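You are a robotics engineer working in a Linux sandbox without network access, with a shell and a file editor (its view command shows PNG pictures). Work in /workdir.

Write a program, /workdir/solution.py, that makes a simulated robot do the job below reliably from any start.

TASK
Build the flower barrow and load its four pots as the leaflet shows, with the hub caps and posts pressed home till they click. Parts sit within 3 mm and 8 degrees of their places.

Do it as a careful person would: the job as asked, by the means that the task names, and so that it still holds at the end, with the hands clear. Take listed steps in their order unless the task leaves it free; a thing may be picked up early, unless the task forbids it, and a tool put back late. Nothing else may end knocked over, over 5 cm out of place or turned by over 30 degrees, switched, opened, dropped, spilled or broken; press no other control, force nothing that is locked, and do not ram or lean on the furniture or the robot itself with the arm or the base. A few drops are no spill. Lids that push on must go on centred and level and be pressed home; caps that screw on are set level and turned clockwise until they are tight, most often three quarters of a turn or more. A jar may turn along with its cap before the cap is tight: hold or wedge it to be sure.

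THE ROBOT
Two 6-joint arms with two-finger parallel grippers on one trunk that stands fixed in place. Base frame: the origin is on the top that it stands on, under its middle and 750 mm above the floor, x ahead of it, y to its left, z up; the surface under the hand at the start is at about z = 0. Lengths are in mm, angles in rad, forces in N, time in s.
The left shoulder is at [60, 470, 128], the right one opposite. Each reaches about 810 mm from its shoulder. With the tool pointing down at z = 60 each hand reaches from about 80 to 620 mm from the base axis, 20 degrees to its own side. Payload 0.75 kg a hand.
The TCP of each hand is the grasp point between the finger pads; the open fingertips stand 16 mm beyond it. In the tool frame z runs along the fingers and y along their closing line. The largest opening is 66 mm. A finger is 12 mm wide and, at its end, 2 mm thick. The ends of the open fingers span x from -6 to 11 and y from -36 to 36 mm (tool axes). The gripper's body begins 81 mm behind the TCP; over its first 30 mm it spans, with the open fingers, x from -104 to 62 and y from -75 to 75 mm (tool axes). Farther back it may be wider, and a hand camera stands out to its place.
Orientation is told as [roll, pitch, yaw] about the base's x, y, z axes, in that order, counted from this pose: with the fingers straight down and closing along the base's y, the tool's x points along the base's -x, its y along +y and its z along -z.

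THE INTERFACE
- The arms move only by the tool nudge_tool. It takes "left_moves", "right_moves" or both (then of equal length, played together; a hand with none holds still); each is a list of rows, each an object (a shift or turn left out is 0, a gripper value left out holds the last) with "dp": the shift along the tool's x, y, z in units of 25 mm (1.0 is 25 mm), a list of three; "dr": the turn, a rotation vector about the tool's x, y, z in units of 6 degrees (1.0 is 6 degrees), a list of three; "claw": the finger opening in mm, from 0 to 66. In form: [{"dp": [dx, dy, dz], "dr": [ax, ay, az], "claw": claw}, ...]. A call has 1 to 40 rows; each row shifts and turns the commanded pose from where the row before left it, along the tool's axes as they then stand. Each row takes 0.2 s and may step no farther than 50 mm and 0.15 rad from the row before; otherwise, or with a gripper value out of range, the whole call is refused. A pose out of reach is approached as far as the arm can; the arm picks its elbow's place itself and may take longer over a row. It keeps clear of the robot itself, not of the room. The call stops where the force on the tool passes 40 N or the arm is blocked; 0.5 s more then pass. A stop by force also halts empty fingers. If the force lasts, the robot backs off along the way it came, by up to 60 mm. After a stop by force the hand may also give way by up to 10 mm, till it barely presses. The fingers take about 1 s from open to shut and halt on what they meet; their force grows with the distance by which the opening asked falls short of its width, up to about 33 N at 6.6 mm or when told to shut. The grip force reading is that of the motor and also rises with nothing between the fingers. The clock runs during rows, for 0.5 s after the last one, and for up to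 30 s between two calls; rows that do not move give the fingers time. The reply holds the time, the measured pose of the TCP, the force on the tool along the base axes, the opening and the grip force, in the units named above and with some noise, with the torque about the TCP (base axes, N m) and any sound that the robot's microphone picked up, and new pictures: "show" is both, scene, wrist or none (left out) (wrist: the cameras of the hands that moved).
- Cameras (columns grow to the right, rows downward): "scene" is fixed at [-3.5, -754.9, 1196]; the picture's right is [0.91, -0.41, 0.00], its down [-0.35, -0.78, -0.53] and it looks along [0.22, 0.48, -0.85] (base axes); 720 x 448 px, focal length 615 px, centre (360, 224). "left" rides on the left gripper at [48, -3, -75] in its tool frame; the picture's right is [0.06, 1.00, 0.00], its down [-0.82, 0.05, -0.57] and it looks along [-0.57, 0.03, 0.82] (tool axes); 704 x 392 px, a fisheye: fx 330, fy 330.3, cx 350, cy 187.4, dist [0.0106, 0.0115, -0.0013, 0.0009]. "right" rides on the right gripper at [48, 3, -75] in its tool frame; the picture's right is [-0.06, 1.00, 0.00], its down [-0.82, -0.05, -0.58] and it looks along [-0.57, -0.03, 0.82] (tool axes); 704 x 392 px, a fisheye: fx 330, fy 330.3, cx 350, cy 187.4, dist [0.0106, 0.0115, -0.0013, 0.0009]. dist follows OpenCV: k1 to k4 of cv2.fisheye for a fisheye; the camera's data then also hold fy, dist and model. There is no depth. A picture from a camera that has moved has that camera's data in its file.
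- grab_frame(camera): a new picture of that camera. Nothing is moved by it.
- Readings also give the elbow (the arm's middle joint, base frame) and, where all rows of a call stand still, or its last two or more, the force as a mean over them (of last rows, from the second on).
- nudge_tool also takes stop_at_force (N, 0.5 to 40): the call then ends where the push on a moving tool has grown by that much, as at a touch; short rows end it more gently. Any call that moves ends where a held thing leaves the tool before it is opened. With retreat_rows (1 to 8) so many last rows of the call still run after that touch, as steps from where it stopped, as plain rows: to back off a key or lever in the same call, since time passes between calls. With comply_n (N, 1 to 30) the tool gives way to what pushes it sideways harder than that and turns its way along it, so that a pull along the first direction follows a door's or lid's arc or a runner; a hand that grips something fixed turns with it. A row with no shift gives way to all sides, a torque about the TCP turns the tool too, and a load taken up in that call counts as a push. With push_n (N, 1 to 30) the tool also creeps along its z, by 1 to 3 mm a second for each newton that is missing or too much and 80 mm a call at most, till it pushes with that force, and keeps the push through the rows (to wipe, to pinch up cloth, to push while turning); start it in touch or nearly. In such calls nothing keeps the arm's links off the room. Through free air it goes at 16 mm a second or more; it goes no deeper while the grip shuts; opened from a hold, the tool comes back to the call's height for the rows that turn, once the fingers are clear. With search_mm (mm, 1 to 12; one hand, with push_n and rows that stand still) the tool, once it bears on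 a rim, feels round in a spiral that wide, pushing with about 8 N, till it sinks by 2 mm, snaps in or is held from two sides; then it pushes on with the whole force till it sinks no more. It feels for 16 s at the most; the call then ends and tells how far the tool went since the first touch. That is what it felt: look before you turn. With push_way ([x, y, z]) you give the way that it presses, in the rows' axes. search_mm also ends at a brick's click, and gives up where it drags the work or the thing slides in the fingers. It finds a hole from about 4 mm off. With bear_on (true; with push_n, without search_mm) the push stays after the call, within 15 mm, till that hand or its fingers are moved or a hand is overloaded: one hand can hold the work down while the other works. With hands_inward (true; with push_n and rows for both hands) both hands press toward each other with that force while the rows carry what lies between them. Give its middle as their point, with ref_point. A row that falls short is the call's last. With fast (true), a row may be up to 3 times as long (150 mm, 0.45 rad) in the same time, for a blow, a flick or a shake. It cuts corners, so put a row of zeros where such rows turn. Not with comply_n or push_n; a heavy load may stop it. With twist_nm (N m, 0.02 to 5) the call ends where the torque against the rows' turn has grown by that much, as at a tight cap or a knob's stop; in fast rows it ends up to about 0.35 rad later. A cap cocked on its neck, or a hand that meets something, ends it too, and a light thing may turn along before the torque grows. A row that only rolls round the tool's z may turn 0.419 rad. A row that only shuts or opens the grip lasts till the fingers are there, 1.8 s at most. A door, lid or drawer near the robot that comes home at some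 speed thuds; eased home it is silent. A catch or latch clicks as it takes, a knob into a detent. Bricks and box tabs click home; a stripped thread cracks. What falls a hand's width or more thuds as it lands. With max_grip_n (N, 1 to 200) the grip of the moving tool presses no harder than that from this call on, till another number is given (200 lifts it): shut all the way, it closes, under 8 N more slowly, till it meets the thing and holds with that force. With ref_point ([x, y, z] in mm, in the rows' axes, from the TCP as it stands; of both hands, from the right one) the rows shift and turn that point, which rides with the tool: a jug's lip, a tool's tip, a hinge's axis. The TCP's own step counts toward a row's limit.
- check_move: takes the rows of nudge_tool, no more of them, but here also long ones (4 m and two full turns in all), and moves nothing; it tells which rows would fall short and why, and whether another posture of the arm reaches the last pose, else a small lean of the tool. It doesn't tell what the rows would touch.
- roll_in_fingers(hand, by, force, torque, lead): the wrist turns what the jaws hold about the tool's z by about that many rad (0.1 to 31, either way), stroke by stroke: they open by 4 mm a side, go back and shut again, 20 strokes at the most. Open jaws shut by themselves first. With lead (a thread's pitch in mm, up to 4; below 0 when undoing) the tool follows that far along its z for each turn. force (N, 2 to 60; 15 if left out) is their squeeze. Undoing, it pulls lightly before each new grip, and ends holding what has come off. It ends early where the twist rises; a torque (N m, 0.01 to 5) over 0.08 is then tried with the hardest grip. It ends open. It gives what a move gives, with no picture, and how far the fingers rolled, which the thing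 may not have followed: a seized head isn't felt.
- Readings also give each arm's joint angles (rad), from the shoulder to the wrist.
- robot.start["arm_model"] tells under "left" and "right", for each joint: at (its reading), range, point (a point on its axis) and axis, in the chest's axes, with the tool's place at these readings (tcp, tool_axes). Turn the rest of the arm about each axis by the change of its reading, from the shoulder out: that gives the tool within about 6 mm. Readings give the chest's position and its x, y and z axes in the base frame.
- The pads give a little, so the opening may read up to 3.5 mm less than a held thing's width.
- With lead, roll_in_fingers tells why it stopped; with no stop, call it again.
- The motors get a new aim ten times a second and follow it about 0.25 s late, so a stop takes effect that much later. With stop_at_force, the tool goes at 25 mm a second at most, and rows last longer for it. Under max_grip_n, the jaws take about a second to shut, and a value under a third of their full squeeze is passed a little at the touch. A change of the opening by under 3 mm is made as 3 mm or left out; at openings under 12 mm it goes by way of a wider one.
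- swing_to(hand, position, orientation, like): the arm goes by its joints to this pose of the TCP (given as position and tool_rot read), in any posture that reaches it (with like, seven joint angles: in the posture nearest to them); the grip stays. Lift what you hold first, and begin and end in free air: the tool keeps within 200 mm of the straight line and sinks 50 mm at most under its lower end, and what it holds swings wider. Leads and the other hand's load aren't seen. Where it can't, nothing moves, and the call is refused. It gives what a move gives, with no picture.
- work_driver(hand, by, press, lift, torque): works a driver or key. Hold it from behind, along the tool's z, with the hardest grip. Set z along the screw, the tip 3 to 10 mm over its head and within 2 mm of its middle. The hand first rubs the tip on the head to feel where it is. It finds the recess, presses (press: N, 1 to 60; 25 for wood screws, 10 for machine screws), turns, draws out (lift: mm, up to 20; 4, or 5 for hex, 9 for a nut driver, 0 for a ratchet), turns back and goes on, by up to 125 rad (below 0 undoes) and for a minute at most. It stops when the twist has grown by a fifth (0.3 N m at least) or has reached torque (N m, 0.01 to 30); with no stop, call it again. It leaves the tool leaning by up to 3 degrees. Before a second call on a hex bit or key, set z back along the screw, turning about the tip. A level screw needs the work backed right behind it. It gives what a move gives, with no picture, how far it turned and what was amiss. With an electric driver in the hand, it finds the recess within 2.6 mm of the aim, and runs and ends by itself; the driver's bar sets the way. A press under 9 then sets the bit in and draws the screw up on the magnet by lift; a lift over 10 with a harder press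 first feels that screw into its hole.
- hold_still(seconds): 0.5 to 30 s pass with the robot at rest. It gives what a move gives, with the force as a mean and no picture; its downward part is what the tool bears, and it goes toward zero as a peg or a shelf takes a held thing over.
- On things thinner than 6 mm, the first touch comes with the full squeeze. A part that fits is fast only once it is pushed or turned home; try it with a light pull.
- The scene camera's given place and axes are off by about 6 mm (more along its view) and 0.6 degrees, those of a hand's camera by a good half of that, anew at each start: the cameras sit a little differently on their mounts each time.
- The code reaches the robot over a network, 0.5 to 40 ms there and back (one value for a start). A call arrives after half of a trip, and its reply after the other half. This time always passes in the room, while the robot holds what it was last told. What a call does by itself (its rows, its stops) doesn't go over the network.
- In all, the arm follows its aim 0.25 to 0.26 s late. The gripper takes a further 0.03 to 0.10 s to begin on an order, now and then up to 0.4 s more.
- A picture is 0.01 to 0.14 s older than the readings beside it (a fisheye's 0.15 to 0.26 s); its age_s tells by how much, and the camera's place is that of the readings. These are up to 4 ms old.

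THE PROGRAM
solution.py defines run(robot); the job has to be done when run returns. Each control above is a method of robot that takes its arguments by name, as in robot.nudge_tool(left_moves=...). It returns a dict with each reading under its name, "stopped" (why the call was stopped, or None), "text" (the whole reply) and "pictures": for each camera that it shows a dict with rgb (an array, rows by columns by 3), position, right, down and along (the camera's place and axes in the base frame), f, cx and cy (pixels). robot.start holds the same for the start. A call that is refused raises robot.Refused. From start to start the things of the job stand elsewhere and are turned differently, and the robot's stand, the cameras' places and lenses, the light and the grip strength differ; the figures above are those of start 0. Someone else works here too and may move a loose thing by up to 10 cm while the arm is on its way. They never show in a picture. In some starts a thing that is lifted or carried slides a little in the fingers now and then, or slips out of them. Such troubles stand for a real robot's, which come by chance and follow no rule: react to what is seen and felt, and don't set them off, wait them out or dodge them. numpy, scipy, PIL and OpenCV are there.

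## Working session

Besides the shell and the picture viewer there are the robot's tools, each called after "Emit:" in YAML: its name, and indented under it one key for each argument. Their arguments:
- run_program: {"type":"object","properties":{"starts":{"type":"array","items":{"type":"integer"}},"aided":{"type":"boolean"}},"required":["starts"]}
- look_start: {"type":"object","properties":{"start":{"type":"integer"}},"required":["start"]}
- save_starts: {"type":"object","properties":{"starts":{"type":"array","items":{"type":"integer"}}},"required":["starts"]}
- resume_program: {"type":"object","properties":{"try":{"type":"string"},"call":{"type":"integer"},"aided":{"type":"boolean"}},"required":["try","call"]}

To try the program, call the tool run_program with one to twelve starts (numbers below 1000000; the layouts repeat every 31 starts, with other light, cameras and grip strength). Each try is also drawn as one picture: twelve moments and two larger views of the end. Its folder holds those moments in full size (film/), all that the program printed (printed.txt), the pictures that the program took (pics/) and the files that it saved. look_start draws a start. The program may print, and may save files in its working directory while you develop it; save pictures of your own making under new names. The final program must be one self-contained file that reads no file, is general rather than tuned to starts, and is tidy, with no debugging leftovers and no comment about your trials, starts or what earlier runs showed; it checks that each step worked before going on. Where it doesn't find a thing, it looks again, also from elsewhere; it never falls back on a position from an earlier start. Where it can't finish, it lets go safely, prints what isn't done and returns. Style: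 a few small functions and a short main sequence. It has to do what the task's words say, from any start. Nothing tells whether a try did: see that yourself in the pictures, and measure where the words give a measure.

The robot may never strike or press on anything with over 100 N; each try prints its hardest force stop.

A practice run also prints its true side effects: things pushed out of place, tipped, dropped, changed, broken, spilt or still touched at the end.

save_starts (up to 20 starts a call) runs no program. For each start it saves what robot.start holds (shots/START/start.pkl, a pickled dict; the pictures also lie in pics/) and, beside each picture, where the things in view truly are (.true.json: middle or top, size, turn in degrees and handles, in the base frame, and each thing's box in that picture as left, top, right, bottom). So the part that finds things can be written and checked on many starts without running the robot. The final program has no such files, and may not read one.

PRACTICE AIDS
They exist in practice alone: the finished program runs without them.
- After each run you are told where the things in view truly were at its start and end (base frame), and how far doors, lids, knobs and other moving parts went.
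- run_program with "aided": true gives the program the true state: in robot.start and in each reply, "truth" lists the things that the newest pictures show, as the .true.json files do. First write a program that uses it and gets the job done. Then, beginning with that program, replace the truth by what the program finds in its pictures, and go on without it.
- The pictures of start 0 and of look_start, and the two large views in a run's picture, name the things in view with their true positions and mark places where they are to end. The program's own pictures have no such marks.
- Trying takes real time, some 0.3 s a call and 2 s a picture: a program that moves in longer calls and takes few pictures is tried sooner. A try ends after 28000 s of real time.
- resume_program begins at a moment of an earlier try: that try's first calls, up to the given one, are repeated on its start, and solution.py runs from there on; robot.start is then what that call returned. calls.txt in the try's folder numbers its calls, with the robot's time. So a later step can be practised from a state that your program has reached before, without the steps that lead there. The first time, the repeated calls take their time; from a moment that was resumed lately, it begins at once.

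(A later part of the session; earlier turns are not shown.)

Emit:
run_program:
  starts: [1,2,5,7,9,13,15,17,18,20,22,23]
  aided: true

```text
start 1: the program ran to its end; ended at 879 s after 402 calls; force stops 0; side effects: barrow rail is still touched; picture: runs/019_start1/film.png
truly, at the start (base frame, mm): barrow body middle [353.0, 11.0, 27.0], turned 132.0 degrees; pink wheel middle [391.0, 317.0, 37.0], turned -78.0 degrees; picket rail middle [249.0, 247.0, 28.0], turned -78.0 degrees; pink wheel middle [408.0, 233.0, 37.0], turned -78.0 degrees; picket rail middle [293.0, 256.0, 28.0], turned -78.0 degrees; white flower pot middle [416.0, -464.0, 25.0], turned -160.0 degrees; blue flower pot middle [201.0, -404.0, 25.0], turned 80.0 degrees; yellow flower pot middle [235.0, -318.0, 25.0], turned -172.0 degrees; purple flower pot middle [254.0, -247.0, 25.0], turned 85.0 degrees; striped awning middle [418.0, -325.0, 12.0], turned -15.0 degrees; shop sign middle [358.0, 216.0, 28.0], turned -78.0 degrees; hub cap middle [178.0, 164.0, 8.0], turned 112.0 degrees; awning post middle [336.0, 321.0, 74.0], turned -78.0 degrees; hub cap middle [178.0, -162.0, 8.0], turned 137.0 degrees; awning post middle [347.0, 267.0, 74.0], turned -78.0 degrees; drilled block middle [323.0, 262.0, 10.0], turned -78.0 degrees
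truly, at the end (base frame, mm): barrow body middle [231.0, -15.0, 27.0], turned -16.0 degrees; pink wheel middle [142.0, -47.0, 29.0], turned -16.0 degrees; picket rail middle [201.0, -38.0, 73.0], turned 164.0 degrees; pink wheel middle [174.0, 60.0, 29.0], turned -16.0 degrees; picket rail middle [294.0, 257.0, 28.0], turned -79.0 degrees; white flower pot middle [138.0, 11.0, 70.0], turned -159.0 degrees; blue flower pot middle [187.0, -3.0, 70.0], turned -127.0 degrees; yellow flower pot middle [234.0, -17.0, 70.0], turned 167.0 degrees; purple flower pot middle [283.0, -30.0, 70.0], turned 89.0 degrees; striped awning middle [418.0, -325.0, 12.0], turned -15.0 degrees; shop sign middle [358.0, 217.0, 28.0], turned -79.0 degrees; hub cap middle [178.0, 73.0, 30.0], turned 164.0 degrees; awning post middle [337.0, 321.0, 74.0], turned -79.0 degrees; hub cap middle [138.0, -60.0, 30.0], turned -17.0 degrees; awning post middle [348.0, 268.0, 74.0], turned -79.0 degrees; drilled block middle [323.0, 263.0, 10.0], turned -79.0 degrees
EXC TypeError("can't multiply sequence by non-int of type 'numpy.bool'") | jobs 8 failed [] calls 402 looks 88 t 879 real 878 cpu 37
pecks WWcCCWBYP
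troubles ["319:fingers didn't close on the yellow pot"]

start 2: the program ran to its end; ended at 1066 s after 469 calls; force stops 0; side effects: barrow rail is still touched; picture: runs/019_start2/film.png
truly, at the start (base frame, mm): barrow body middle [334.0, -77.0, 27.0], turned -73.0 degrees; pink wheel middle [318.0, 231.0, 37.0], turned -116.0 degrees; picket rail middle [163.0, 261.0, 28.0], turned -116.0 degrees; pink wheel middle [280.0, 154.0, 37.0], turned -116.0 degrees; picket rail middle [203.0, 242.0, 28.0], turned -116.0 degrees; white flower pot middle [237.0, -509.0, 25.0], turned -62.0 degrees; blue flower pot middle [126.0, -108.0, 25.0], turned -173.0 degrees; yellow flower pot middle [210.0, -19.0, 25.0], turned -166.0 degrees; purple flower pot middle [182.0, -305.0, 25.0], turned -29.0 degrees; striped awning middle [395.0, -370.0, 12.0], turned -90.0 degrees; shop sign middle [230.0, 171.0, 28.0], turned -116.0 degrees; hub cap middle [280.0, -388.0, 8.0], turned -132.0 degrees; awning post middle [277.0, 267.0, 74.0], turned -116.0 degrees; hub cap middle [110.0, -362.0, 8.0], turned -28.0 degrees; awning post middle [253.0, 218.0, 74.0], turned -116.0 degrees; drilled block middle [230.0, 229.0, 10.0], turned -116.0 degrees
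truly, at the end (base frame, mm): barrow body middle [252.0, -9.0, 27.0], turned 180.0 degrees; pink wheel middle [328.0, 47.0, 29.0], turned -180.0 degrees; picket rail middle [274.0, 23.0, 74.0], turned 180.0 degrees; pink wheel middle [327.0, -65.0, 29.0], turned 180.0 degrees; picket rail middle [202.0, 242.0, 28.0], turned -116.0 degrees; white flower pot middle [347.0, -10.0, 70.0], turned 96.0 degrees; blue flower pot middle [298.0, -10.0, 70.0], turned -166.0 degrees; yellow flower pot middle [247.0, -9.0, 70.0], turned -114.0 degrees; purple flower pot middle [198.0, -10.0, 70.0], turned -173.0 degrees; striped awning middle [395.0, -370.0, 12.0], turned -90.0 degrees; shop sign middle [229.0, 172.0, 28.0], turned -116.0 degrees; hub cap middle [280.0, -388.0, 8.0], turned -132.0 degrees; awning post middle [276.0, 268.0, 74.0], turned -116.0 degrees; hub cap middle [328.0, 60.0, 30.0], turned 0.0 degrees; awning post middle [252.0, 218.0, 74.0], turned -116.0 degrees; drilled block middle [229.0, 229.0, 10.0], turned -116.0 degrees
EXC TypeError("can't multiply sequence by non-int of type 'numpy.bool'") | jobs 7 failed ['cap 1'] calls 469 looks 96 t 1066 real 1020 cpu 73
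pecks WWCWBYP
troubles ["111:body isn't where it was", '198:e is no way to fit the cap 1', '220:e is no way to fit the cap 1', '244:e is no way to fit the cap 1', '252:e is no way to fit the cap 1', '259:e is no way to fit the cap 1', '266:e is no way to fit the cap 1', '274:e is no way to fit the cap 1']

start 5: the program ran to its end; ended at 1303 s after 600 calls; force stops 2, the hardest at 40 N; side effects: barrow rail is still touched; picture: runs/019_start5/film.png
truly, at the start (base frame, mm): barrow body middle [229.0, -165.0, 27.0], turned 0.0 degrees; pink wheel middle [418.0, 120.0, 37.0], turned -95.0 degrees; picket rail middle [262.0, 93.0, 28.0], turned -95.0 degrees; pink wheel middle [410.0, 34.0, 37.0], turned -95.0 degrees; picket rail middle [307.0, 89.0, 28.0], turned -95.0 degrees; white flower pot middle [220.0, -248.0, 25.0], turned -119.0 degrees; blue flower pot middle [281.0, -85.0, 25.0], turned 100.0 degrees; yellow flower pot middle [82.0, -291.0, 25.0], turned -122.0 degrees; purple flower pot middle [370.0, -70.0, 25.0], turned 82.0 degrees; striped awning middle [327.0, -416.0, 12.0], turned -79.0 degrees; shop sign middle [357.0, 32.0, 28.0], turned -95.0 degrees; hub cap middle [213.0, -64.0, 8.0], turned 89.0 degrees; awning post middle [366.0, 139.0, 74.0], turned -95.0 degrees; hub cap middle [225.0, -449.0, 8.0], turned -107.0 degrees; awning post middle [361.0, 84.0, 74.0], turned -95.0 degrees; drilled block middle [337.0, 86.0, 10.0], turned -95.0 degrees
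truly, at the end (base frame, mm): barrow body middle [308.0, -102.0, 27.0], turned -1.0 degrees; pink wheel middle [231.0, -157.0, 29.0], turned 179.0 degrees; picket rail middle [286.0, -134.0, 72.0], turned 178.0 degrees; pink wheel middle [234.0, -44.0, 29.0], turned -2.0 degrees; picket rail middle [306.0, 88.0, 28.0], turned -95.0 degrees; white flower pot middle [212.0, -100.0, 70.0], turned -147.0 degrees; blue flower pot middle [262.0, -102.0, 70.0], turned 31.0 degrees; yellow flower pot middle [311.0, -102.0, 70.0], turned 150.0 degrees; purple flower pot middle [362.0, -104.0, 70.0], turned -16.0 degrees; striped awning middle [327.0, -416.0, 12.0], turned -79.0 degrees; shop sign middle [356.0, 32.0, 28.0], turned -95.0 degrees; hub cap middle [234.0, -31.0, 30.0], turned 178.0 degrees; awning post middle [365.0, 139.0, 74.0], turned -95.0 degrees; hub cap middle [231.0, -169.0, 30.0], turned 179.0 degrees; awning post middle [361.0, 84.0, 74.0], turned -95.0 degrees; drilled block middle [336.0, 86.0, 10.0], turned -95.0 degrees
EXC TypeError("can't multiply sequence by non-int of type 'numpy.bool'") | jobs 8 failed [] calls 600 looks 119 t 1303 real 1253 cpu 55
pecks WWCccCWBYP
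troubles ["9:left hand's views of the body don't agree", '279:right arm was short of its goal', '294:right arm was short of its goal', '330:right arm was stopped in row 7 (right hand): t', '388:right arm was stopped in row 6 (right hand): t', "471:white pot isn't where it was"]

start 7: the program ran to its end; ended at 943 s after 422 calls; force stops 0; side effects: barrow rail is still touched; picture: runs/019_start7/film.png
truly, at the start (base frame, mm): barrow body middle [267.0, -83.0, 27.0], turned -97.0 degrees; pink wheel middle [316.0, 225.0, 37.0], turned -96.0 degrees; picket rail middle [160.0, 200.0, 28.0], turned -96.0 degrees; pink wheel middle [308.0, 140.0, 37.0], turned -96.0 degrees; picket rail middle [205.0, 196.0, 28.0], turned -96.0 degrees; white flower pot middle [161.0, -171.0, 25.0], turned -121.0 degrees; blue flower pot middle [184.0, -318.0, 25.0], turned -76.0 degrees; yellow flower pot middle [303.0, -378.0, 25.0], turned 105.0 degrees; purple flower pot middle [219.0, -474.0, 25.0], turned 80.0 degrees; striped awning middle [500.0, -339.0, 12.0], turned -94.0 degrees; shop sign middle [254.0, 139.0, 28.0], turned -96.0 degrees; hub cap middle [360.0, -464.0, 8.0], turned 96.0 degrees; awning post middle [265.0, 245.0, 74.0], turned -96.0 degrees; hub cap middle [252.0, -255.0, 8.0], turned -99.0 degrees; awning post middle [260.0, 190.0, 74.0], turned -96.0 degrees; flower barrow leaflet middle [492.0, 41.0, 133.0], turned -87.0 degrees
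truly, at the end (base frame, mm): barrow body middle [213.0, -10.0, 27.0], turned 180.0 degrees; pink wheel middle [290.0, 45.0, 29.0], turned 0.0 degrees; picket rail middle [235.0, 22.0, 75.0], turned 180.0 degrees; pink wheel middle [289.0, -67.0, 29.0], turned 180.0 degrees; picket rail middle [204.0, 196.0, 28.0], turned -95.0 degrees; white flower pot middle [309.0, -12.0, 70.0], turned -101.0 degrees; blue flower pot middle [259.0, -12.0, 70.0], turned 49.0 degrees; yellow flower pot middle [209.0, -11.0, 70.0], turned 29.0 degrees; purple flower pot middle [159.0, -11.0, 70.0], turned 70.0 degrees; striped awning middle [500.0, -339.0, 12.0], turned -94.0 degrees; shop sign middle [254.0, 139.0, 28.0], turned -96.0 degrees; hub cap middle [360.0, -464.0, 8.0], turned 96.0 degrees; awning post middle [264.0, 246.0, 74.0], turned -96.0 degrees; hub cap middle [290.0, 58.0, 30.0], turned -1.0 degrees; awning post middle [259.0, 191.0, 74.0], turned -95.0 degrees; drilled block middle [234.0, 193.0, 10.0], turned -95.0 degrees
EXC TypeError("can't multiply sequence by non-int of type 'numpy.bool'") | jobs 7 failed ['cap 1'] calls 422 looks 89 t 943 real 934 cpu 68
pecks WWCWBYP
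troubles ['170:e is no way to fit the cap 1', '178:e is no way to fit the cap 1', '185:e is no way to fit the cap 1', '208:e is no way to fit the cap 1', '234:e is no way to fit the cap 1', '242:e is no way to fit the cap 1', '249:e is no way to fit the cap 1']

start 9: the program ran to its end; ended at 967 s after 420 calls; force stops 0; side effects: barrow rail is still touched; picture: runs/019_start9/film.png
truly, at the start (base frame, mm): barrow body middle [250.0, -26.0, 27.0], turned 2.0 degrees; pink wheel middle [361.0, 247.0, 37.0], turned -55.0 degrees; picket rail middle [259.0, 127.0, 28.0], turned -55.0 degrees; pink wheel middle [410.0, 177.0, 37.0], turned -55.0 degrees; picket rail middle [296.0, 153.0, 28.0], turned -55.0 degrees; white flower pot middle [365.0, -516.0, 25.0], turned -141.0 degrees; blue flower pot middle [188.0, -122.0, 25.0], turned -3.0 degrees; yellow flower pot middle [111.0, -191.0, 25.0], turned -132.0 degrees; purple flower pot middle [203.0, -312.0, 25.0], turned 6.0 degrees; striped awning middle [397.0, -255.0, 12.0], turned -77.0 degrees; shop sign middle [370.0, 141.0, 28.0], turned -55.0 degrees; hub cap middle [326.0, -415.0, 8.0], turned 22.0 degrees; awning post middle [309.0, 229.0, 74.0], turned -55.0 degrees; hub cap middle [227.0, -525.0, 8.0], turned 157.0 degrees; awning post middle [341.0, 184.0, 74.0], turned -55.0 degrees; drilled block middle [320.0, 170.0, 10.0], turned -55.0 degrees
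truly, at the end (base frame, mm): barrow body middle [223.0, -22.0, 27.0], turned -15.0 degrees; pink wheel middle [135.0, -56.0, 29.0], turned -16.0 degrees; picket rail middle [194.0, -47.0, 73.0], turned 165.0 degrees; pink wheel middle [165.0, 53.0, 29.0], turned -15.0 degrees; picket rail middle [295.0, 152.0, 28.0], turned -55.0 degrees; white flower pot middle [130.0, 2.0, 70.0], turned -135.0 degrees; blue flower pot middle [178.0, -11.0, 70.0], turned -6.0 degrees; yellow flower pot middle [226.0, -24.0, 70.0], turned -135.0 degrees; purple flower pot middle [274.0, -37.0, 70.0], turned 9.0 degrees; striped awning middle [397.0, -255.0, 12.0], turned -77.0 degrees; shop sign middle [370.0, 141.0, 28.0], turned -55.0 degrees; hub cap middle [326.0, -415.0, 8.0], turned 22.0 degrees; awning post middle [309.0, 229.0, 74.0], turned -55.0 degrees; hub cap middle [132.0, -69.0, 30.0], turned -15.0 degrees; awning post middle [340.0, 184.0, 74.0], turned -55.0 degrees; drilled block middle [320.0, 170.0, 10.0], turned -55.0 degrees
EXC TypeError("can't multiply sequence by non-int of type 'numpy.bool'") | jobs 7 failed ['cap 1'] calls 420 looks 92 t 967 real 970 cpu 115
pecks WWCWBYP
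troubles ['155:e is no way to fit the cap 1', "161:wheel 2 can't be moved out of the way", "168:wheel 2 can't be moved out of the way", "175:wheel 2 can't be moved out of the way", "182:wheel 2 can't be moved out of the way", "189:wheel 2 can't be moved out of the way", "196:wheel 2 can't be moved out of the way", '211:right arm was short of its goal', "219:wheel 2 can't be moved out of the way", '230:right arm was short of its goal', "242:wheel 2 can't be moved out of the way", "253:wheel 2 can't be moved out of the way"]

start 13: the program ran to its end; ended at 715 s after 287 calls; force stops 1, the hardest at 41 N; side effects: none; picture: runs/019_start13/film.png
truly, at the start (base frame, mm): barrow body middle [230.0, 37.0, 27.0], turned -105.0 degrees; pink wheel middle [383.0, 353.0, 37.0], turned -97.0 degrees; picket rail middle [226.0, 331.0, 28.0], turned -97.0 degrees; pink wheel middle [373.0, 268.0, 37.0], turned -97.0 degrees; picket rail middle [271.0, 326.0, 28.0], turned -97.0 degrees; white flower pot middle [52.0, -228.0, 25.0], turned 65.0 degrees; blue flower pot middle [412.0, -90.0, 25.0], turned -31.0 degrees; yellow flower pot middle [96.0, -148.0, 25.0], turned -143.0 degrees; purple flower pot middle [334.0, -298.0, 25.0], turned 17.0 degrees; striped awning middle [506.0, -337.0, 12.0], turned 24.0 degrees; shop sign middle [320.0, 268.0, 28.0], turned -97.0 degrees; hub cap middle [185.0, -330.0, 8.0], turned -97.0 degrees; awning post middle [332.0, 374.0, 74.0], turned -97.0 degrees; hub cap middle [198.0, -413.0, 8.0], turned -86.0 degrees; awning post middle [326.0, 319.0, 74.0], turned -97.0 degrees; drilled block middle [301.0, 322.0, 10.0], turned -97.0 degrees
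truly, at the end (base frame, mm): barrow body middle [230.0, -13.0, 27.0], turned 0.0 degrees; pink wheel middle [154.0, -69.0, 29.0], turned 0.0 degrees; picket rail middle [227.0, 331.0, 28.0], turned -97.0 degrees; pink wheel middle [154.0, 44.0, 29.0], turned -180.0 degrees; picket rail middle [271.0, 326.0, 28.0], turned -97.0 degrees; white flower pot middle [52.0, -228.0, 25.0], turned 65.0 degrees; blue flower pot middle [412.0, -90.0, 25.0], turned -31.0 degrees; yellow flower pot middle [96.0, -148.0, 25.0], turned -143.0 degrees; purple flower pot middle [334.0, -298.0, 25.0], turned 17.0 degrees; striped awning middle [506.0, -337.0, 12.0], turned 24.0 degrees; shop sign middle [320.0, 268.0, 28.0], turned -97.0 degrees; hub cap middle [185.0, -330.0, 8.0], turned -97.0 degrees; awning post middle [332.0, 374.0, 74.0], turned -97.0 degrees; hub cap middle [198.0, -413.0, 8.0], turned -86.0 degrees; drilled block middle [301.0, 322.0, 10.0], turned -97.0 degrees; little flower pot middle [275.0, 555.0, 19.0], turned -90.0 degrees
END | jobs 2 failed ['cap 1', 'cap 2'] calls 287 looks 58 t 715 real 684 cpu 82
pecks WW
troubles ['151:e is no way to fit the cap 1', '174:e is no way to fit the cap 1', '189:right arm was stopped in row 4 (right hand): t', '203:right arm was short of its goal', '211:e is no way to fit the cap 1', '222:right arm was short of its goal', '231:e is no way to fit the cap 1', '243:e is no way to fit the cap 2', '250:e is no way to fit the cap 2', '257:e is no way to fit the cap 2', '264:e is no way to fit the cap 2', '271:e is no way to fit the cap 2']

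start 15: the program ran to its end; ended at 784 s after 356 calls; force stops 0; side effects: barrow rail is still touched; picture: runs/019_start15/film.png
truly, at the start (base frame, mm): barrow body middle [357.0, -79.0, 27.0], turned -174.0 degrees; pink wheel middle [304.0, 171.0, 37.0], turned -107.0 degrees; picket rail middle [146.0, 178.0, 28.0], turned -107.0 degrees; pink wheel middle [279.0, 89.0, 37.0], turned -107.0 degrees; picket rail middle [189.0, 165.0, 28.0], turned -107.0 degrees; white flower pot middle [276.0, -286.0, 25.0], turned 145.0 degrees; blue flower pot middle [111.0, -60.0, 25.0], turned -80.0 degrees; yellow flower pot middle [246.0, -187.0, 25.0], turned 78.0 degrees; purple flower pot middle [376.0, -442.0, 25.0], turned 176.0 degrees; striped awning middle [545.0, -273.0, 12.0], turned 174.0 degrees; shop sign middle [227.0, 99.0, 28.0], turned -107.0 degrees; hub cap middle [177.0, -117.0, 8.0], turned 66.0 degrees; awning post middle [258.0, 201.0, 74.0], turned -107.0 degrees; hub cap middle [313.0, -162.0, 8.0], turned 84.0 degrees; awning post middle [242.0, 148.0, 74.0], turned -107.0 degrees; drilled block middle [218.0, 156.0, 10.0], turned -107.0 degrees
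truly, at the end (base frame, mm): barrow body middle [369.0, -82.0, 27.0], turned -178.0 degrees; pink wheel middle [443.0, -23.0, 29.0], turned 3.0 degrees; picket rail middle [384.0, -49.0, 76.0], turned -178.0 degrees; picket rail middle [190.0, 165.0, 28.0], turned -107.0 degrees; white flower pot middle [464.0, -79.0, 70.0], turned -105.0 degrees; blue flower pot middle [414.0, -81.0, 70.0], turned 159.0 degrees; yellow flower pot middle [365.0, -83.0, 70.0], turned 72.0 degrees; purple flower pot middle [314.0, -85.0, 70.0], turned 127.0 degrees; striped awning middle [545.0, -273.0, 12.0], turned 174.0 degrees; shop sign middle [227.0, 99.0, 28.0], turned -107.0 degrees; hub cap middle [442.0, -11.0, 30.0], turned -178.0 degrees; awning post middle [259.0, 201.0, 74.0], turned -107.0 degrees; awning post middle [242.0, 149.0, 74.0], turned -107.0 degrees; drilled block middle [218.0, 156.0, 10.0], turned -107.0 degrees; flower barrow leaflet middle [627.0, 15.0, 133.0], turned -91.0 degrees
EXC TypeError("can't multiply sequence by non-int of type 'numpy.bool'") | jobs 8 failed [] calls 356 looks 81 t 784 real 812 cpu 42
pecks WWcCCWBYP
troubles []

start 17: the program ran to its end; ended at 654 s after 262 calls; force stops 0; side effects: none; picture: runs/019_start17/film.png
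truly, at the start (base frame, mm): barrow body middle [331.0, -43.0, 27.0], turned 80.0 degrees; pink wheel middle [338.0, 410.0, 37.0], turned -54.0 degrees; picket rail middle [239.0, 287.0, 28.0], turned -54.0 degrees; pink wheel middle [389.0, 341.0, 37.0], turned -54.0 degrees; picket rail middle [275.0, 314.0, 28.0], turned -54.0 degrees; white flower pot middle [63.0, -84.0, 25.0], turned 11.0 degrees; blue flower pot middle [410.0, -263.0, 25.0], turned -110.0 degrees; yellow flower pot middle [281.0, -235.0, 25.0], turned 53.0 degrees; purple flower pot middle [177.0, -41.0, 25.0], turned 119.0 degrees; striped awning middle [424.0, -400.0, 12.0], turned -2.0 degrees; shop sign middle [350.0, 304.0, 28.0], turned -54.0 degrees; hub cap middle [424.0, -147.0, 8.0], turned 60.0 degrees; awning post middle [287.0, 390.0, 74.0], turned -54.0 degrees; hub cap middle [103.0, -199.0, 8.0], turned 12.0 degrees; awning post middle [319.0, 346.0, 74.0], turned -54.0 degrees; flower barrow leaflet middle [560.0, 95.0, 133.0], turned -92.0 degrees
truly, at the end (base frame, mm): barrow body middle [273.0, 4.0, 27.0], turned 177.0 degrees; pink wheel middle [352.0, 56.0, 29.0], turned -4.0 degrees; picket rail middle [239.0, 287.0, 28.0], turned -54.0 degrees; pink wheel middle [196.0, 180.0, 29.0], turned 1.0 degrees; picket rail middle [275.0, 314.0, 28.0], turned -54.0 degrees; white flower pot middle [63.0, -84.0, 25.0], turned 11.0 degrees; blue flower pot middle [410.0, -263.0, 25.0], turned -110.0 degrees; yellow flower pot middle [281.0, -235.0, 25.0], turned 53.0 degrees; purple flower pot middle [223.0, -340.0, 25.0], turned 82.0 degrees; striped awning middle [424.0, -400.0, 12.0], turned -2.0 degrees; shop sign middle [351.0, 305.0, 28.0], turned -54.0 degrees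; hub cap middle [424.0, -147.0, 8.0], turned 60.0 degrees; awning post middle [287.0, 391.0, 74.0], turned -54.0 degrees; hub cap middle [103.0, -199.0, 8.0], turned 12.0 degrees; awning post middle [320.0, 346.0, 74.0], turned -54.0 degrees; drilled block middle [300.0, 332.0, 10.0], turned -54.0 degrees
END | jobs 1 failed ['wheel 1', 'cap 1'] calls 262 looks 56 t 654 real 693 cpu 113
pecks W
troubles ["106:body isn't where it was", '123:e is no way to fit the wheel 1', '132:e is no way to fit the wheel 1', '139:e is no way to fit the wheel 1', '146:e is no way to fit the wheel 1', '153:e is no way to fit the wheel 1', '160:e is no way to fit the wheel 1', '211:e is no way to fit the cap 1', '219:e is no way to fit the cap 1', '228:e is no way to fit the cap 1', '235:e is no way to fit the cap 1', '242:e is no way to fit the cap 1']

start 18: the program ran to its end; ended at 882 s after 412 calls; force stops 0; side effects: barrow rail is still touched; picture: runs/019_start18/film.png
truly, at the start (base frame, mm): barrow body middle [405.0, -33.0, 27.0], turned 91.0 degrees; pink wheel middle [321.0, 266.0, 37.0], turned -110.0 degrees; picket rail middle [163.0, 280.0, 28.0], turned -110.0 degrees; pink wheel middle [291.0, 185.0, 37.0], turned -110.0 degrees; picket rail middle [205.0, 265.0, 28.0], turned -110.0 degrees; white flower pot middle [537.0, -325.0, 25.0], turned -161.0 degrees; blue flower pot middle [143.0, 16.0, 25.0], turned -121.0 degrees; yellow flower pot middle [212.0, -441.0, 25.0], turned 151.0 degrees; purple flower pot middle [257.0, -185.0, 25.0], turned 71.0 degrees; striped awning middle [436.0, -339.0, 12.0], turned -88.0 degrees; shop sign middle [239.0, 197.0, 28.0], turned -110.0 degrees; hub cap middle [149.0, -225.0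, 8.0], turned -139.0 degrees; awning post middle [276.0, 298.0, 74.0], turned -110.0 degrees; hub cap middle [196.0, -160.0, 8.0], turned 92.0 degrees; awning post middle [257.0, 246.0, 74.0], turned -110.0 degrees; drilled block middle [234.0, 255.0, 10.0], turned -110.0 degrees
truly, at the end (base frame, mm): barrow body middle [232.0, -4.0, 27.0], turned 166.0 degrees; pink wheel middle [320.0, 32.0, 29.0], turned 167.0 degrees; picket rail middle [260.0, 22.0, 73.0], turned 165.0 degrees; pink wheel middle [292.0, -77.0, 29.0], turned 166.0 degrees; picket rail middle [205.0, 265.0, 28.0], turned -110.0 degrees; white flower pot middle [325.0, -29.0, 70.0], turned 101.0 degrees; blue flower pot middle [277.0, -16.0, 70.0], turned -63.0 degrees; yellow flower pot middle [229.0, -4.0, 70.0], turned -58.0 degrees; purple flower pot middle [180.0, 8.0, 70.0], turned 68.0 degrees; striped awning middle [436.0, -339.0, 12.0], turned -88.0 degrees; shop sign middle [239.0, 197.0, 28.0], turned -110.0 degrees; hub cap middle [289.0, -90.0, 30.0], turned 166.0 degrees; awning post middle [276.0, 298.0, 74.0], turned -110.0 degrees; hub cap middle [323.0, 44.0, 30.0], turned 166.0 degrees; awning post middle [257.0, 246.0, 74.0], turned -110.0 degrees; drilled block middle [234.0, 255.0, 10.0], turned -110.0 degrees
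EXC TypeError("can't multiply sequence by non-int of type 'numpy.bool'") | jobs 8 failed [] calls 412 looks 90 t 882 real 936 cpu 41
pecks WWCccCWBYP
troubles []

start 20: the program ran to its end; ended at 735 s after 294 calls; force stops 0; side effects: none; picture: runs/019_start20/film.png
truly, at the start (base frame, mm): barrow body middle [260.0, 88.0, 27.0], turned 159.0 degrees; pink wheel middle [296.0, 384.0, 37.0], turned -64.0 degrees; picket rail middle [175.0, 281.0, 28.0], turned -64.0 degrees; pink wheel middle [333.0, 307.0, 37.0], turned -64.0 degrees; picket rail middle [216.0, 301.0, 28.0], turned -64.0 degrees; white flower pot middle [174.0, -81.0, 25.0], turned 176.0 degrees; blue flower pot middle [-8.0, -349.0, 25.0], turned -19.0 degrees; yellow flower pot middle [224.0, -311.0, 25.0], turned 157.0 degrees; purple flower pot middle [317.0, -125.0, 25.0], turned 2.0 degrees; striped awning middle [395.0, -168.0, 12.0], turned -90.0 degrees; shop sign middle [288.0, 278.0, 28.0], turned -64.0 degrees; hub cap middle [484.0, -199.0, 8.0], turned 57.0 degrees; awning post middle [241.0, 374.0, 74.0], turned -64.0 degrees; hub cap middle [236.0, -448.0, 8.0], turned 176.0 degrees; awning post middle [265.0, 325.0, 74.0], turned -64.0 degrees; drilled block middle [243.0, 314.0, 10.0], turned -64.0 degrees
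truly, at the end (base frame, mm): barrow body middle [213.0, 37.0, 27.0], turned 180.0 degrees; pink wheel middle [289.0, 93.0, 29.0], turned 0.0 degrees; picket rail middle [175.0, 281.0, 28.0], turned -64.0 degrees; pink wheel middle [289.0, -19.0, 29.0], turned 0.0 degrees; picket rail middle [216.0, 301.0, 28.0], turned -64.0 degrees; white flower pot middle [174.0, -81.0, 25.0], turned 176.0 degrees; blue flower pot middle [-8.0, -349.0, 25.0], turned -19.0 degrees; yellow flower pot middle [224.0, -311.0, 25.0], turned 157.0 degrees; purple flower pot middle [317.0, -125.0, 25.0], turned 2.0 degrees; striped awning middle [342.0, -392.0, 12.0], turned 89.0 degrees; shop sign middle [288.0, 278.0, 28.0], turned -64.0 degrees; hub cap middle [484.0, -199.0, 8.0], turned 57.0 degrees; awning post middle [241.0, 374.0, 74.0], turned -64.0 degrees; hub cap middle [236.0, -448.0, 8.0], turned 176.0 degrees; awning post middle [265.0, 325.0, 74.0], turned -64.0 degrees; drilled block middle [243.0, 314.0, 10.0], turned -64.0 degrees
END | jobs 2 failed ['cap 1', 'cap 2'] calls 294 looks 60 t 735 real 776 cpu 97
pecks WW
troubles ["80:fingers didn't close on the body", '188:e is no way to fit the cap 1', '194:e is no way to fit the cap 1', '201:e is no way to fit the cap 1', '208:e is no way to fit the cap 1', "216:wheel 2 can't be moved out of the way", "224:wheel 2 can't be moved out of the way", "231:wheel 2 can't be moved out of the way", "242:wheel 2 can't be moved out of the way", "249:wheel 2 can't be moved out of the way", '258:e is no way to fit the cap 2', '269:e is no way to fit the cap 2']

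start 22: the program ran to its end; ended at 1447 s after 567 calls; force stops 1, the hardest at 46 N; side effects: none; picture: runs/019_start22/film.png
truly, at the start (base frame, mm): barrow body middle [338.0, 73.0, 27.0], turned -5.0 degrees; pink wheel middle [296.0, 357.0, 37.0], turned -56.0 degrees; picket rail middle [191.0, 238.0, 28.0], turned -56.0 degrees; pink wheel middle [344.0, 285.0, 37.0], turned -56.0 degrees; picket rail middle [228.0, 263.0, 28.0], turned -56.0 degrees; white flower pot middle [412.0, -43.0, 25.0], turned -3.0 degrees; blue flower pot middle [289.0, -23.0, 25.0], turned -152.0 degrees; yellow flower pot middle [399.0, -135.0, 25.0], turned 114.0 degrees; purple flower pot middle [169.0, -44.0, 25.0], turned 70.0 degrees; striped awning middle [391.0, -375.0, 12.0], turned -116.0 degrees; shop sign middle [303.0, 250.0, 28.0], turned -56.0 degrees; hub cap middle [281.0, -419.0, 8.0], turned 22.0 degrees; awning post middle [244.0, 340.0, 74.0], turned -56.0 degrees; hub cap middle [216.0, -105.0, 8.0], turned 178.0 degrees; awning post middle [274.0, 294.0, 74.0], turned -56.0 degrees; drilled block middle [253.0, 280.0, 10.0], turned -56.0 degrees
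truly, at the end (base frame, mm): 
EXC Trouble("the body can't be found") | jobs 2 failed ['cap 1'] calls 567 looks 200 t 1447 real 1285 cpu 127
pecks WW
troubles ['193:e is no way to fit the cap 1', '213:left arm was stopped in row 1 (left hand): the', "277:body can't be found", "335:body can't be found", "397:body can't be found", "445:body isn't where it was", "506:body can't be found", "567:body can't be found"]

start 23: the program ran to its end; ended at 1282 s after 591 calls; force stops 3, the hardest at 59 N; side effects: barrow rail is still touched; picture: runs/019_start23/film.png
truly, at the start (base frame, mm): barrow body middle [174.0, 124.0, 27.0], turned 177.0 degrees; pink wheel middle [315.0, 355.0, 37.0], turned -76.0 degrees; picket rail middle [176.0, 279.0, 28.0], turned -76.0 degrees; pink wheel middle [335.0, 271.0, 37.0], turned -76.0 degrees; picket rail middle [220.0, 290.0, 28.0], turned -76.0 degrees; white flower pot middle [263.0, -326.0, 25.0], turned -82.0 degrees; blue flower pot middle [218.0, -19.0, 25.0], turned -15.0 degrees; yellow flower pot middle [202.0, -93.0, 25.0], turned -96.0 degrees; purple flower pot middle [356.0, 16.0, 25.0], turned -149.0 degrees; striped awning middle [418.0, -394.0, 12.0], turned -114.0 degrees; shop sign middle [285.0, 253.0, 28.0], turned -76.0 degrees; hub cap middle [160.0, -246.0, 8.0], turned 44.0 degrees; awning post middle [260.0, 357.0, 74.0], turned -76.0 degrees; hub cap middle [97.0, -325.0, 8.0], turned -16.0 degrees; awning post middle [273.0, 303.0, 74.0], turned -76.0 degrees; drilled block middle [249.0, 297.0, 10.0], turned -76.0 degrees
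truly, at the end (base frame, mm): barrow body middle [242.0, -28.0, 27.0], turned -30.0 degrees; pink wheel middle [148.0, -38.0, 29.0], turned -30.0 degrees; picket rail middle [208.0, -44.0, 72.0], turned 150.0 degrees; pink wheel middle [205.0, 59.0, 29.0], turned 150.0 degrees; picket rail middle [218.0, 296.0, 28.0], turned -75.0 degrees; white flower pot middle [159.0, 20.0, 70.0], turned -83.0 degrees; blue flower pot middle [202.0, -5.0, 70.0], turned 10.0 degrees; yellow flower pot middle [245.0, -30.0, 70.0], turned -179.0 degrees; purple flower pot middle [288.0, -55.0, 70.0], turned 100.0 degrees; striped awning middle [418.0, -394.0, 12.0], turned -114.0 degrees; shop sign middle [284.0, 260.0, 28.0], turned -77.0 degrees; hub cap middle [211.0, 70.0, 30.0], turned 150.0 degrees; awning post middle [257.0, 363.0, 74.0], turned -75.0 degrees; hub cap middle [338.0, -267.0, 8.0], turned 163.0 degrees; awning post middle [271.0, 310.0, 74.0], turned -76.0 degrees; drilled block middle [247.0, 303.0, 10.0], turned -75.0 degrees
EXC TypeError("can't multiply sequence by non-int of type 'numpy.bool'") | jobs 7 failed ['cap 2'] calls 591 looks 118 t 1282 real 1312 cpu 59
pecks WWcCcccWBYP
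troubles ["235:cap 1 isn't home", "249:cap 1 can't be moved out of the way", '266:right arm was short of its goal', '274:e is no way to fit the cap 2', '283:right arm was short of its goal', '308:right arm was stopped in row 9 (right hand): t', "332:cap 2 isn't where it was", '379:right arm was stopped in row 4 (right hand): t', '444:right arm was stopped in row 5 (right hand): t']
```

```bash
cd /workdir; cat src/fa_seeing.py src/fb_finding.py; cat dev/pk.py dev/res.py dev/ed.py
```

```text
# ---------------------------------------------------------------- looking

ROUGH = (12, 12, 2, 1, 1, 6)
LOOSE = (6, 6, 1.5, 0.6, 0.6, 4)
NUDGED = (2, 2, 0.7, 0.3, 0.3, 1)
SEATED = (2, 2, 2, 3, 3, 3)
HELD = (1.5, 0.4, 1.5, 1.5, 4, 1)


def calibrate_mount(arm):
    """Finds where the camera truly sits, from the open fingers in its picture."""
    view = arm.look()
    fit = Fit(view, fingers_shape(arm.width), arm.pose, (6, 6, 6, 0.2, 0.2, 0.2), Shape(), (30, 22, 16, 12, 8, 5, 3, 2, 2))
    arm.mount = inverse(fit.pose) @ view.pose


def vantage(target, distance, course, tilt, side):
    """The tool's pose from which the camera has a target in the free part of its picture."""
    facing = shift(*target) @ spin("z", course) @ spin("y", -tilt) @ spin("x", side)
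    return facing @ DOWN @ shift(0.34 * distance - 48, 0, 75 - 0.94 * distance)


def viewpoints(cell, arm, targets, distances, tilts, clearance=35):
    """Random tool poses, within reach and clear of everything, that look at these targets."""
    room, hand = cell.room(arm), cell.laden_hand(arm)
    for target in targets:
        tool = vantage(target, *cell.dice.uniform(*zip(distances, (-180, 180), tilts, (-18, 18))))
        joints = arm.backward(tool)
        if comfort(joints) > 0.12 and room.gap(arm.balls(joints, hand)) > clearance:
            yield tool


def imagined(arm, tool, scenery):
    """The camera as it would be with the tool at this pose, and all that would block its sight."""
    lens = copy(arm.view)
    lens.pose = tool @ arm.mount
    return lens, copy(scenery).include(fingers_shape(arm.width), tool)


def look_at(cell, thing, arms, distances=(150, 280), merit=lambda tool: 1):
    """Takes a picture from where an empty hand sees the most of a thing."""
    middle, ways = apply(thing.pose, thing.kind.balls[:, :3].mean(0)), []
    for arm in arms:
        scenery = cell.scenery([thing]).include(arm.mate.hand_shape(arm.mate.joints))
        for tool in islice(viewpoints(cell, arm, [middle] * 400, distances, (-55, 35), 25), 25):
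            lens, cover = imagined(arm, tool, scenery)
            shown = len(Edges(lens, thing.kind.shape, thing.pose, cover).points)
            ways.append((shown * merit(tool) / (1 + norm(arm.backward(tool) - arm.joints) / 10), arm, tool))
    if not ways:
        raise Trouble(f"no hand can get a look at the {thing.name}")
    _, arm, tool = max(ways, key=first)
    cell.travel(arm, tool)
    return arm.look()


def best_fit(view, shape, guess, spread, cover, starts, axes):
    """Fits a shape near the guess and, while that isn't clearly right, from these ever wider groups of starts."""
    def fit(start, reaches):
        return Fit(view, shape, start, spread, cover, reaches, axes)

    def merit(result):
        return result.quality ** 2 * result.count

    best = max(fit(guess, (3, 2)), fit(guess, (8, 5, 3, 2)), key=merit)
    for enough, group in zip((0.7, 0.55), starts):
        if best.quality < enough and not best.hidden:
            wide = fit(max((fit(guess @ axes @ start @ inverse(axes), (12, 8, 5, 3)) for start in group), key=merit).pose, (3, 2))
            best = wide if merit(wide) > 1.3 * merit(best) else best
    return best


def search(cell, view, thing, spread, doubt=0):
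    """The best fit of a thing that may be this far from where it is expected; the spread is in level axes."""
    pace = 0.05 * apart(view.pose, thing.pose)
    steps = np.arange(-(doubt // pace), doubt // pace + 1) * pace
    starts = [[shift(x, y) @ spin("z", a) for x, y, a in product(steps, steps, turns)] for turns in ((0,), (-6, 6)) if doubt]
    axes = inverse(thing.pose) @ shift(*thing.pose[:3, 3])
    return best_fit(view, thing.kind.shape, thing.pose, spread, cell.cover(view, [thing]), starts, axes)


def sight(cell, view, thing, spread, doubt=0, alone=False):
    """Corrects where a thing stands, along with what carries it unless alone; gives the fit."""
    fit = search(cell, view, thing, spread, doubt)
    if fit.good:
        moved = thing if alone else thing.root
        moved.put(fit.pose @ inverse(thing.pose) @ moved.pose, moved.parent)
    return fit


def sight_load(cell, view, part, spread=HELD, slides=(4, 9)):
    """Corrects how a part lies in the fingers, where it may have slid and turned; gives the fit."""
    starts = [[shift(x, 0, z) @ spin("y", a) for x, z, a in product((-far, 0, far), (-far, 0, far), np.arange(-1, 1.1, 4 / far) * far * 3)]
              for far in slides]
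    fit = best_fit(view, part.kind.shape, part.pose, spread, cell.cover(view, [part]), starts, inverse(part.local) @ shift(*PINCH))
    if fit.good:
        part.put(fit.pose, part.parent)
    return fit


def solve_offsets(cell, sightings):
    """Finds the joint offsets, and the body's place, that best explain how the body was seen; gives the misfit."""
    body = cell["body"]

    def place(x):
        return shift(x[12], x[13]) @ body.pose @ turn("z", x[14] / 100)

    def misfit(x):
        offsets, back = dict(zip(cell.arms, x[:12].reshape(2, 6) / 100)), inverse(place(x))
        errors = [untwist(back @ arm.forward(raw + offsets[arm]) @ arm.mount @ seen) * [1.4, 1.4, 1.4, 130, 200, 250]
                  for arm, raw, seen in sightings]
        return np.concatenate(errors + [x[:12] / np.tile([2.5, 1.2, 1.2, 4, 3, 4], 2)])

    best = least_squares(misfit, np.concatenate([arm.offsets * 100 for arm in cell.arms] + [np.zeros(3)]), loss="soft_l1")
    cell.left.offsets, cell.right.offsets = best.x[:12].reshape(2, 6) / 100
    body.local = place(best.x)
    return abs(best.fun).max()


def calibrate_joints(cell):
    """Each hand looks at the body from several sides; the readings are corrected till the views agree."""
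    body, sightings, misfit = cell["body"], [], 99
    body.ground()
    for arm in cell.arms:
        tools = viewpoints(cell, arm, [apply(body.pose, (0, 0, 50))] * 600, (235, 320), (-35, 35), 25)
        choice, visited, seen = list(map(arm.backward, tools)), [arm.joints], 0
        while seen < 6 and len(visited) < min(seen + 6, len(choice)):
            visited.append(max(choice, key=lambda q: norm((q - visited) * [1, 1, 1, 1.5, 1, 0.5]).min()))
            cell.travel(arm, arm.forward(visited[-1]))
            view = arm.look()
            fit = search(cell, view, body, (30, 30, 12, 3, 3, 5), 30 if seen < 2 else 15)
            if fit.quality > 0.6 and fit.count > 100:
                sightings.append((arm, arm.raw, inverse(view.pose) @ fit.pose))
                misfit, seen = solve_offsets(cell, sightings), seen + 1
        cell.park(arm)
        if seen < 4 or misfit > 12:
            raise Trouble(f"the {arm.name} hand's views of the body don't agree")


# ---------------------------------------------------------------- finding

def on_table(x, y):
    """Whether a thing may lie here."""
    reach = np.hypot(x - 60, abs(y) - 470)
    return (abs(x - 285) < 345) & (abs(y + 75) < 515) & (reach > 80) & (reach < 675) & (np.hypot(x, y) > 30)


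TABLE = np.array([(x, y, 10.0) for x in range(-30, 620, 30) for y in range(-560, 440, 30)
                  if 105 < hypot(x - 60, abs(y) - 470) < 640 and hypot(x, y) > 55])


def leaflet_portrait(dice):
    """Points on the leaflet's white face, on its drawings and on the table before it; by colour."""
    def face(y, up):
        return np.c_[135 / 297 * up, y, 265 / 297 * up]

    across, up = dice.uniform((-210, 0), (210, 1), (150, 2)).T
    drawings = np.repeat([(100, 48), (-93, 50), (155, 128), (52, 128), (-45, 128), (-150, 128)], 10, axis=0)
    return {PRINT: face(across, 297 * up ** 1.5), WOOD: np.c_[-4 - 25 * up, across, 0 * up][:50],
            INK: face(*(drawings + dice.normal(0, 6, drawings.shape)).T)}


def portrait(things, rest, dice):
    """Points on top of these things, with the first at rest, and on the table round them; by colour."""
    shape = Shape()
    for thing in things:
        shape.include(thing.kind.shape, rest @ inverse(things[0].pose) @ thing.pose)
    balls, eye = shape.balls, 5000 * Z
    spots = dice.uniform((balls[:, :3] - balls[:, 3:]).min(0) - 8, (balls[:, :3] + balls[:, 3:]).max(0) + 8, (9000, 3))
    rays = unit(spots * [1, 1, 0] - eye)
    (depth, colours), (wider, _), margin = shape.cast(eye, rays), shape.cast(eye, rays, 2), 5 + balls[:, 3].max() / 20
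    around = shape.cast(eye, rays, margin)[0] + margin
    colours[np.isinf(wider) & np.isfinite(around)] = WOOD
    points = eye + rays * np.where(colours == WOOD, around, depth)[:, None]
    return {colour: dice.choice(points[colours == colour], 4 + int((colours == colour).sum() ** 0.5)) for colour in set(colours) - {0, PLAIN}}


def evidence(cell, view, things, colours):
    """For each colour a map of where it shows unexplained, of where it could, and of how far the sight is free."""
    height, width = view.rgb.shape[:2]
    pixels = np.dstack(np.meshgrid(np.arange(1.5, width, 4), np.arange(1.5, height, 4))).reshape(-1, 2)
    depth, known = cell.cover(view, things).cast(view.pose[:3, 3], view.rays(pixels), 1.5)
    depth = np.minimum(depth, 2000) * view.shows(pixels, 6)
    depth, known = (cv2.resize(m.reshape(height // 4, -1).astype(np.float32), (width, height), interpolation=cv2.INTER_NEAREST) for m in (depth, known))
    maps = {}
    for colour in colours:
        tint = view.tints[PALE if colour == WOOD and WHITE not in colours and PRINT not in colours else colour]
        tint = cv2.dilate(tint, np.ones((3, 3))) / np.float32(255)
        telling = np.maximum(tint * (colour in (MOSS, PINK, PURPLE, GREEN, BLUE)), 1 - view.tints[DARK] / np.float32(255))
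        telling *= (known == 0) if colour == WOOD else (known != colour) & (known != PRINT)
        maps[colour] = cv2.merge([telling * (2 * tint - 1), telling, depth])
    return maps


def placed(places, points):
    """The points, for each (x, y, heading)."""
    c, s = np.cos(places[:, 2:]), np.sin(places[:, 2:])
    x, y, z = points.T
    return np.dstack([places[:, :1] + c * x - s * y, places[:, 1:2] + s * x + c * y, 0 * c + z])


def likeness(views, maps, looks, places):
    """How well the pictures bear out a portrait at each of these places, from -1 to 1."""
    scores = []
    for colour, points in looks.items():
        points, total = placed(places, points), 0
        for view, its_maps in zip(views, maps):
            read = sample(its_maps[colour], view.project(points))
            total += (read[..., :2] * (read[..., 2:] > norm(points - view.pose[:3, 3])[..., None] - 3)).mean(1) / len(views)
        scores.append(1.3 * total[:, 0] / (total[:, 1] + 0.3))
    return np.where(on_table(*places.T[:2]), 0.75 * np.average(scores, 0, [len(points) for points in looks.values()]) + 0.25 * np.min(scores, 0), -1)


def seeds(views, maps, looks, dice):
    """Places (x, y, heading) that put a point of a portrait on a pixel of its colour."""
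    places = [np.zeros((1, 3))]
    for (view, its_maps), colour in product(zip(views, maps), set(looks) - {WOOD, PALE}):
        pixels = np.argwhere((its_maps[colour][..., 0] > 0.3) & (its_maps[colour][..., 2] > 150))[:, ::-1]
        pixels = dice.permutation(pixels)[:6000]
        points, rays, eye = dice.choice(looks[colour], len(pixels)), view.rays(pixels), view.pose[:3, 3]
        spots = eye + rays * ((points[:, 2] - eye[2]) / np.minimum(rays[:, 2], -0.01))[:, None]
        angles = dice.uniform(-pi, pi, len(pixels))
        middles = spots[:, :2] @ [1, 1j] - points[:, :2] @ [1, 1j] * np.exp(1j * angles)
        found = np.c_[middles.real, middles.imag, angles]
        places.append(found[on_table(middles.real, middles.imag)][:1200 // len(views)])
    return np.vstack(places)


def likely_places(views, maps, looks, dice):
    """The few places, best first, where a portrait suits the pictures: (likeness, pose)."""
    size = max(norm(points[:, :2]).max() for points in looks.values())
    places = seeds(views, maps, looks, dice)
    for jitter in np.array([0.2, 0.12, 0.08, 0.05, 0.03, 0.02, 0.01, 0]) * (size + 15):
        scores, best = likeness(views, maps, looks, places), []
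        left = np.argsort(-scores)[:400]
        while len(left) and len(best) < 6 + jitter * 150 / (size + 15):
            best.append(left[0])
            gaps = places[left] - places[left[0]]
            left = left[norm(gaps[:, :2]) + size * abs(np.sin(gaps[:, 2] / 2)) > max(8, jitter)]
        places, scores = places[best], scores[best]
        steps = dice.standard_t(2, (len(best), 500 // len(best), 3)) * [jitter, jitter, jitter / size] / 2
        steps[:, 1, 2], steps[:, :2, :2], steps[:, 0, 2] = pi, 0, 0
        found, places = places, (places[:, None] + steps).reshape(-1, 3)
    return [(score, shift(x, y) @ turn("z", angle)) for score, (x, y, angle) in zip(scores, found)]


def guesses(cell, view, thing):
    """Where a lost thing may be, by this view: (likeness, carrier, pose on it)."""
    group = [thing] + [t for t in cell.riders(thing) if t is not thing and not t.lost]
    found = [(0.8, parent, local) for parent, local in thing.homes]
    for rest in thing.kind.rests:
        looks = portrait(group, rest, cell.dice)
        places = likely_places([view], [evidence(cell, view, group, looks)], looks, cell.dice)
        turns = EITHER_WAY if thing.kind is BODY else UPRIGHT
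        found += [(score, None, place @ s @ rest) for (score, place), s in product(places[:3], turns) if score > 0.25]
    return found


def detect(cell, views, thing):
    """Puts a thing where its colours and edges suit these views best; gives the share of its edges that are seen there."""
    best = (0.2, 0, thing.parent, thing.local)
    for view in views:
        for score, thing.parent, thing.local in guesses(cell, view, thing):
            thing.lost = False
            fit = search(cell, view, thing, SEATED if thing.parent else ROUGH)
            thing.put(fit.pose, thing.parent)
            merit = score * fit.quality * fit.count ** 0.1 * (fit.count >= 14)
            best = max(best, (merit, fit.quality, thing.parent, thing.local), key=first)
    _, quality, thing.parent, thing.local = best
    return quality


def still_there(cell, view, thing):
    """Tells whether a thing is plainly seen about where it was last."""
    fit = search(cell, view, thing, SEATED if thing.parent else ROUGH)
    if fit.quality > 0.72 and fit.count > 50:
        thing.put(fit.pose, thing.parent)
        return True
    return False


def find(cell, views, thing):
    """Seeks a lost thing in these views and, in doubt, takes a closer look."""
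    if thing.kind is LEAFLET:
        looks = leaflet_portrait(cell.dice)
        score, place = likely_places(views, [evidence(cell, view, [thing], looks) for view in views], looks, cell.dice)[0]
        thing.local, thing.lost = (place, False) if score > 0.14 else (thing.local, True)
        return
    if still_there(cell, views[-1], thing):
        thing.lost = False
        return
    quality = detect(cell, views, thing)
    thing.lost = True
    if 0 < quality < 0.72:
        quality = detect(cell, [look_at(cell, thing, cell.arms, (190, 330))], thing)
    thing.lost = quality < 0.5


def in_sight(view, cover):
    """How well a view shows each spot of the table, from 0 to 1."""
    eye = view.pose[:3, 3]
    depth, rays = norm(TABLE - eye), unit(TABLE - eye)
    shown = view.shows(view.project(TABLE), 22) & (cover.cast(eye, rays, 5)[0] > depth)
    return shown * np.clip((-rays[:, 2] - 0.55) / 0.15, 0, 1) * np.clip((660 - depth) / 100, 0, 1)


def look_round(cell, odds):
    """Takes a picture of those spots of the table that have the best odds."""
    ways = []
    for arm in cell.arms:
        scenery = cell.scenery().include(arm.mate.hand_shape(arm.mate.joints))
        for tool in viewpoints(cell, arm, cell.dice.choice(TABLE, 250, p=odds / odds.sum()), (300, 450), (-35, 20)):
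            ways.append((odds @ in_sight(*imagined(arm, tool, scenery)) / (1 + norm(arm.backward(tool) - arm.joints) / 20), arm, tool))
    if not ways:
        raise Trouble("no hand can get a look at the table")
    _, arm, tool = max(ways, key=first)
    cell.travel(arm, tool)
    return arm.look()


def survey(cell, things, least=1):
    """Looks over the table, first around where these things were, till all of them are found."""
    odds, views = 0.01 + sum(np.exp(-norm(TABLE - thing.pose[:3, 3]) / 50) for thing in things), []
    for thing in things:
        thing.lost = True
    while any(thing.lost for thing in things):
        if len(views) == 16:
            raise Trouble(f"the {next(thing.name for thing in things if thing.lost)} can't be found")
        views.append(look_round(cell, odds))
        odds = odds * (1 - 0.9 * in_sight(views[-1], cell.cover(views[-1])))
        for thing in things * (len(views) >= least):
            if thing.lost:
                find(cell, views if len(views) == least or thing.kind is LEAFLET else views[-1:], thing)


import pickle,glob,cv2,numpy as np
import barrow as B, wrap
class R: pass
_start=pickle.load(open('/workdir/shots/0/start.pkl','rb'))
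def newcell():
    r=R(); r.start=_start; return B.Cell(r)
def viewof(arm,pic,pose=None):
    hands=arm.mate.hand_shape(arm.mate.joints).include(B.fingers_shape(arm.width),arm.pose)
    v=B.View(pic,arm.pose@arm.mount if pose is None else pose,hands); v.picture=pic; return v
def load(f):
    d=pickle.load(open(f,'rb')); pic=dict(d['pic']); pic['rgb']=cv2.imdecode(pic['rgb'],1)
    cell=newcell(); wrap.loadcell(cell,d['cell'])
    arm=cell.left if d['arm']=='left' else cell.right
    view=viewof(arm,pic); view.truth=wrap.S.truth=d['truth']
    for a in cell.arms: a.view=view
    return cell,arm,view,d
def path(run,start,n): return '/workdir/runs/%s_start%s/o/%03d.pkl'%(run,start,n)
def survey_views(run,s,ns,calibrated=True):
    good=load(path(run,s,21))[0]; out=[]
    for n in ns:
        cell,arm,view,d=load(path(run,s,n))
        if calibrated:
            for a,g in zip(cell.arms,good.arms): a.offsets=g.offsets
        v=viewof(arm,view.picture); v.truth=d['truth']; out.append(v)
    return out
def show(view,items,crop=None,scale=2):
    img=cv2.resize(view.picture['rgb'][...,::-1],None,fx=scale,fy=scale,interpolation=cv2.INTER_CUBIC)
    for shape,pose,cover,col in items:
        for p in B.Edges(view,shape,pose,cover).pixels(pose): cv2.circle(img,(int(((p[0]+.5)*scale-.5)*8),int(((p[1]+.5)*scale-.5)*8)),8,col,-1,cv2.LINE_AA,3)
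    return img if crop is None else img[crop[1]*scale:crop[3]*scale,crop[0]*scale:crop[2]*scale]
import pickle,numpy as np,wrap,barrow as B
def resume(robot,f):
    cell=B.Cell(robot); d=pickle.load(open(f,'rb')); wrap.loadcell(cell,d['cell'])
    for a in cell.arms: a.read(robot.start)
    return cell
def show(tag,*arms):
    o=wrap.S.last
    for a in arms:
        J=a.jacobian(a.raw); R=a.told[:3,:3]; F=np.array(o[a.name+'_force'])
        W=np.r_[F@R,np.array(o[a.name+'_moment'])@R*1000]
        print(tag,a.name[0],'dq',(a.backward(a.aim)-a.raw)*1000,'tau',-J.T@W/1000,'F',F,'at',B.apply(a.pose,B.PINCH))
def P(f): return f if f.startswith('/') else '/workdir/'+f if '.' in f else '/workdir/src/'+f+'.py'
def sub(f,a,b,n=1):
    f=P(f); s=open(f).read(); assert a in s,(f,a); open(f,'w').write(s.replace(a,b,n))
def between(f,a,b,new):
    f=P(f); s=open(f).read(); i=s.index(a); j=s.index(b,i+1) if b else len(s); open(f,'w').write(s[:i]+new+s[j:])
```

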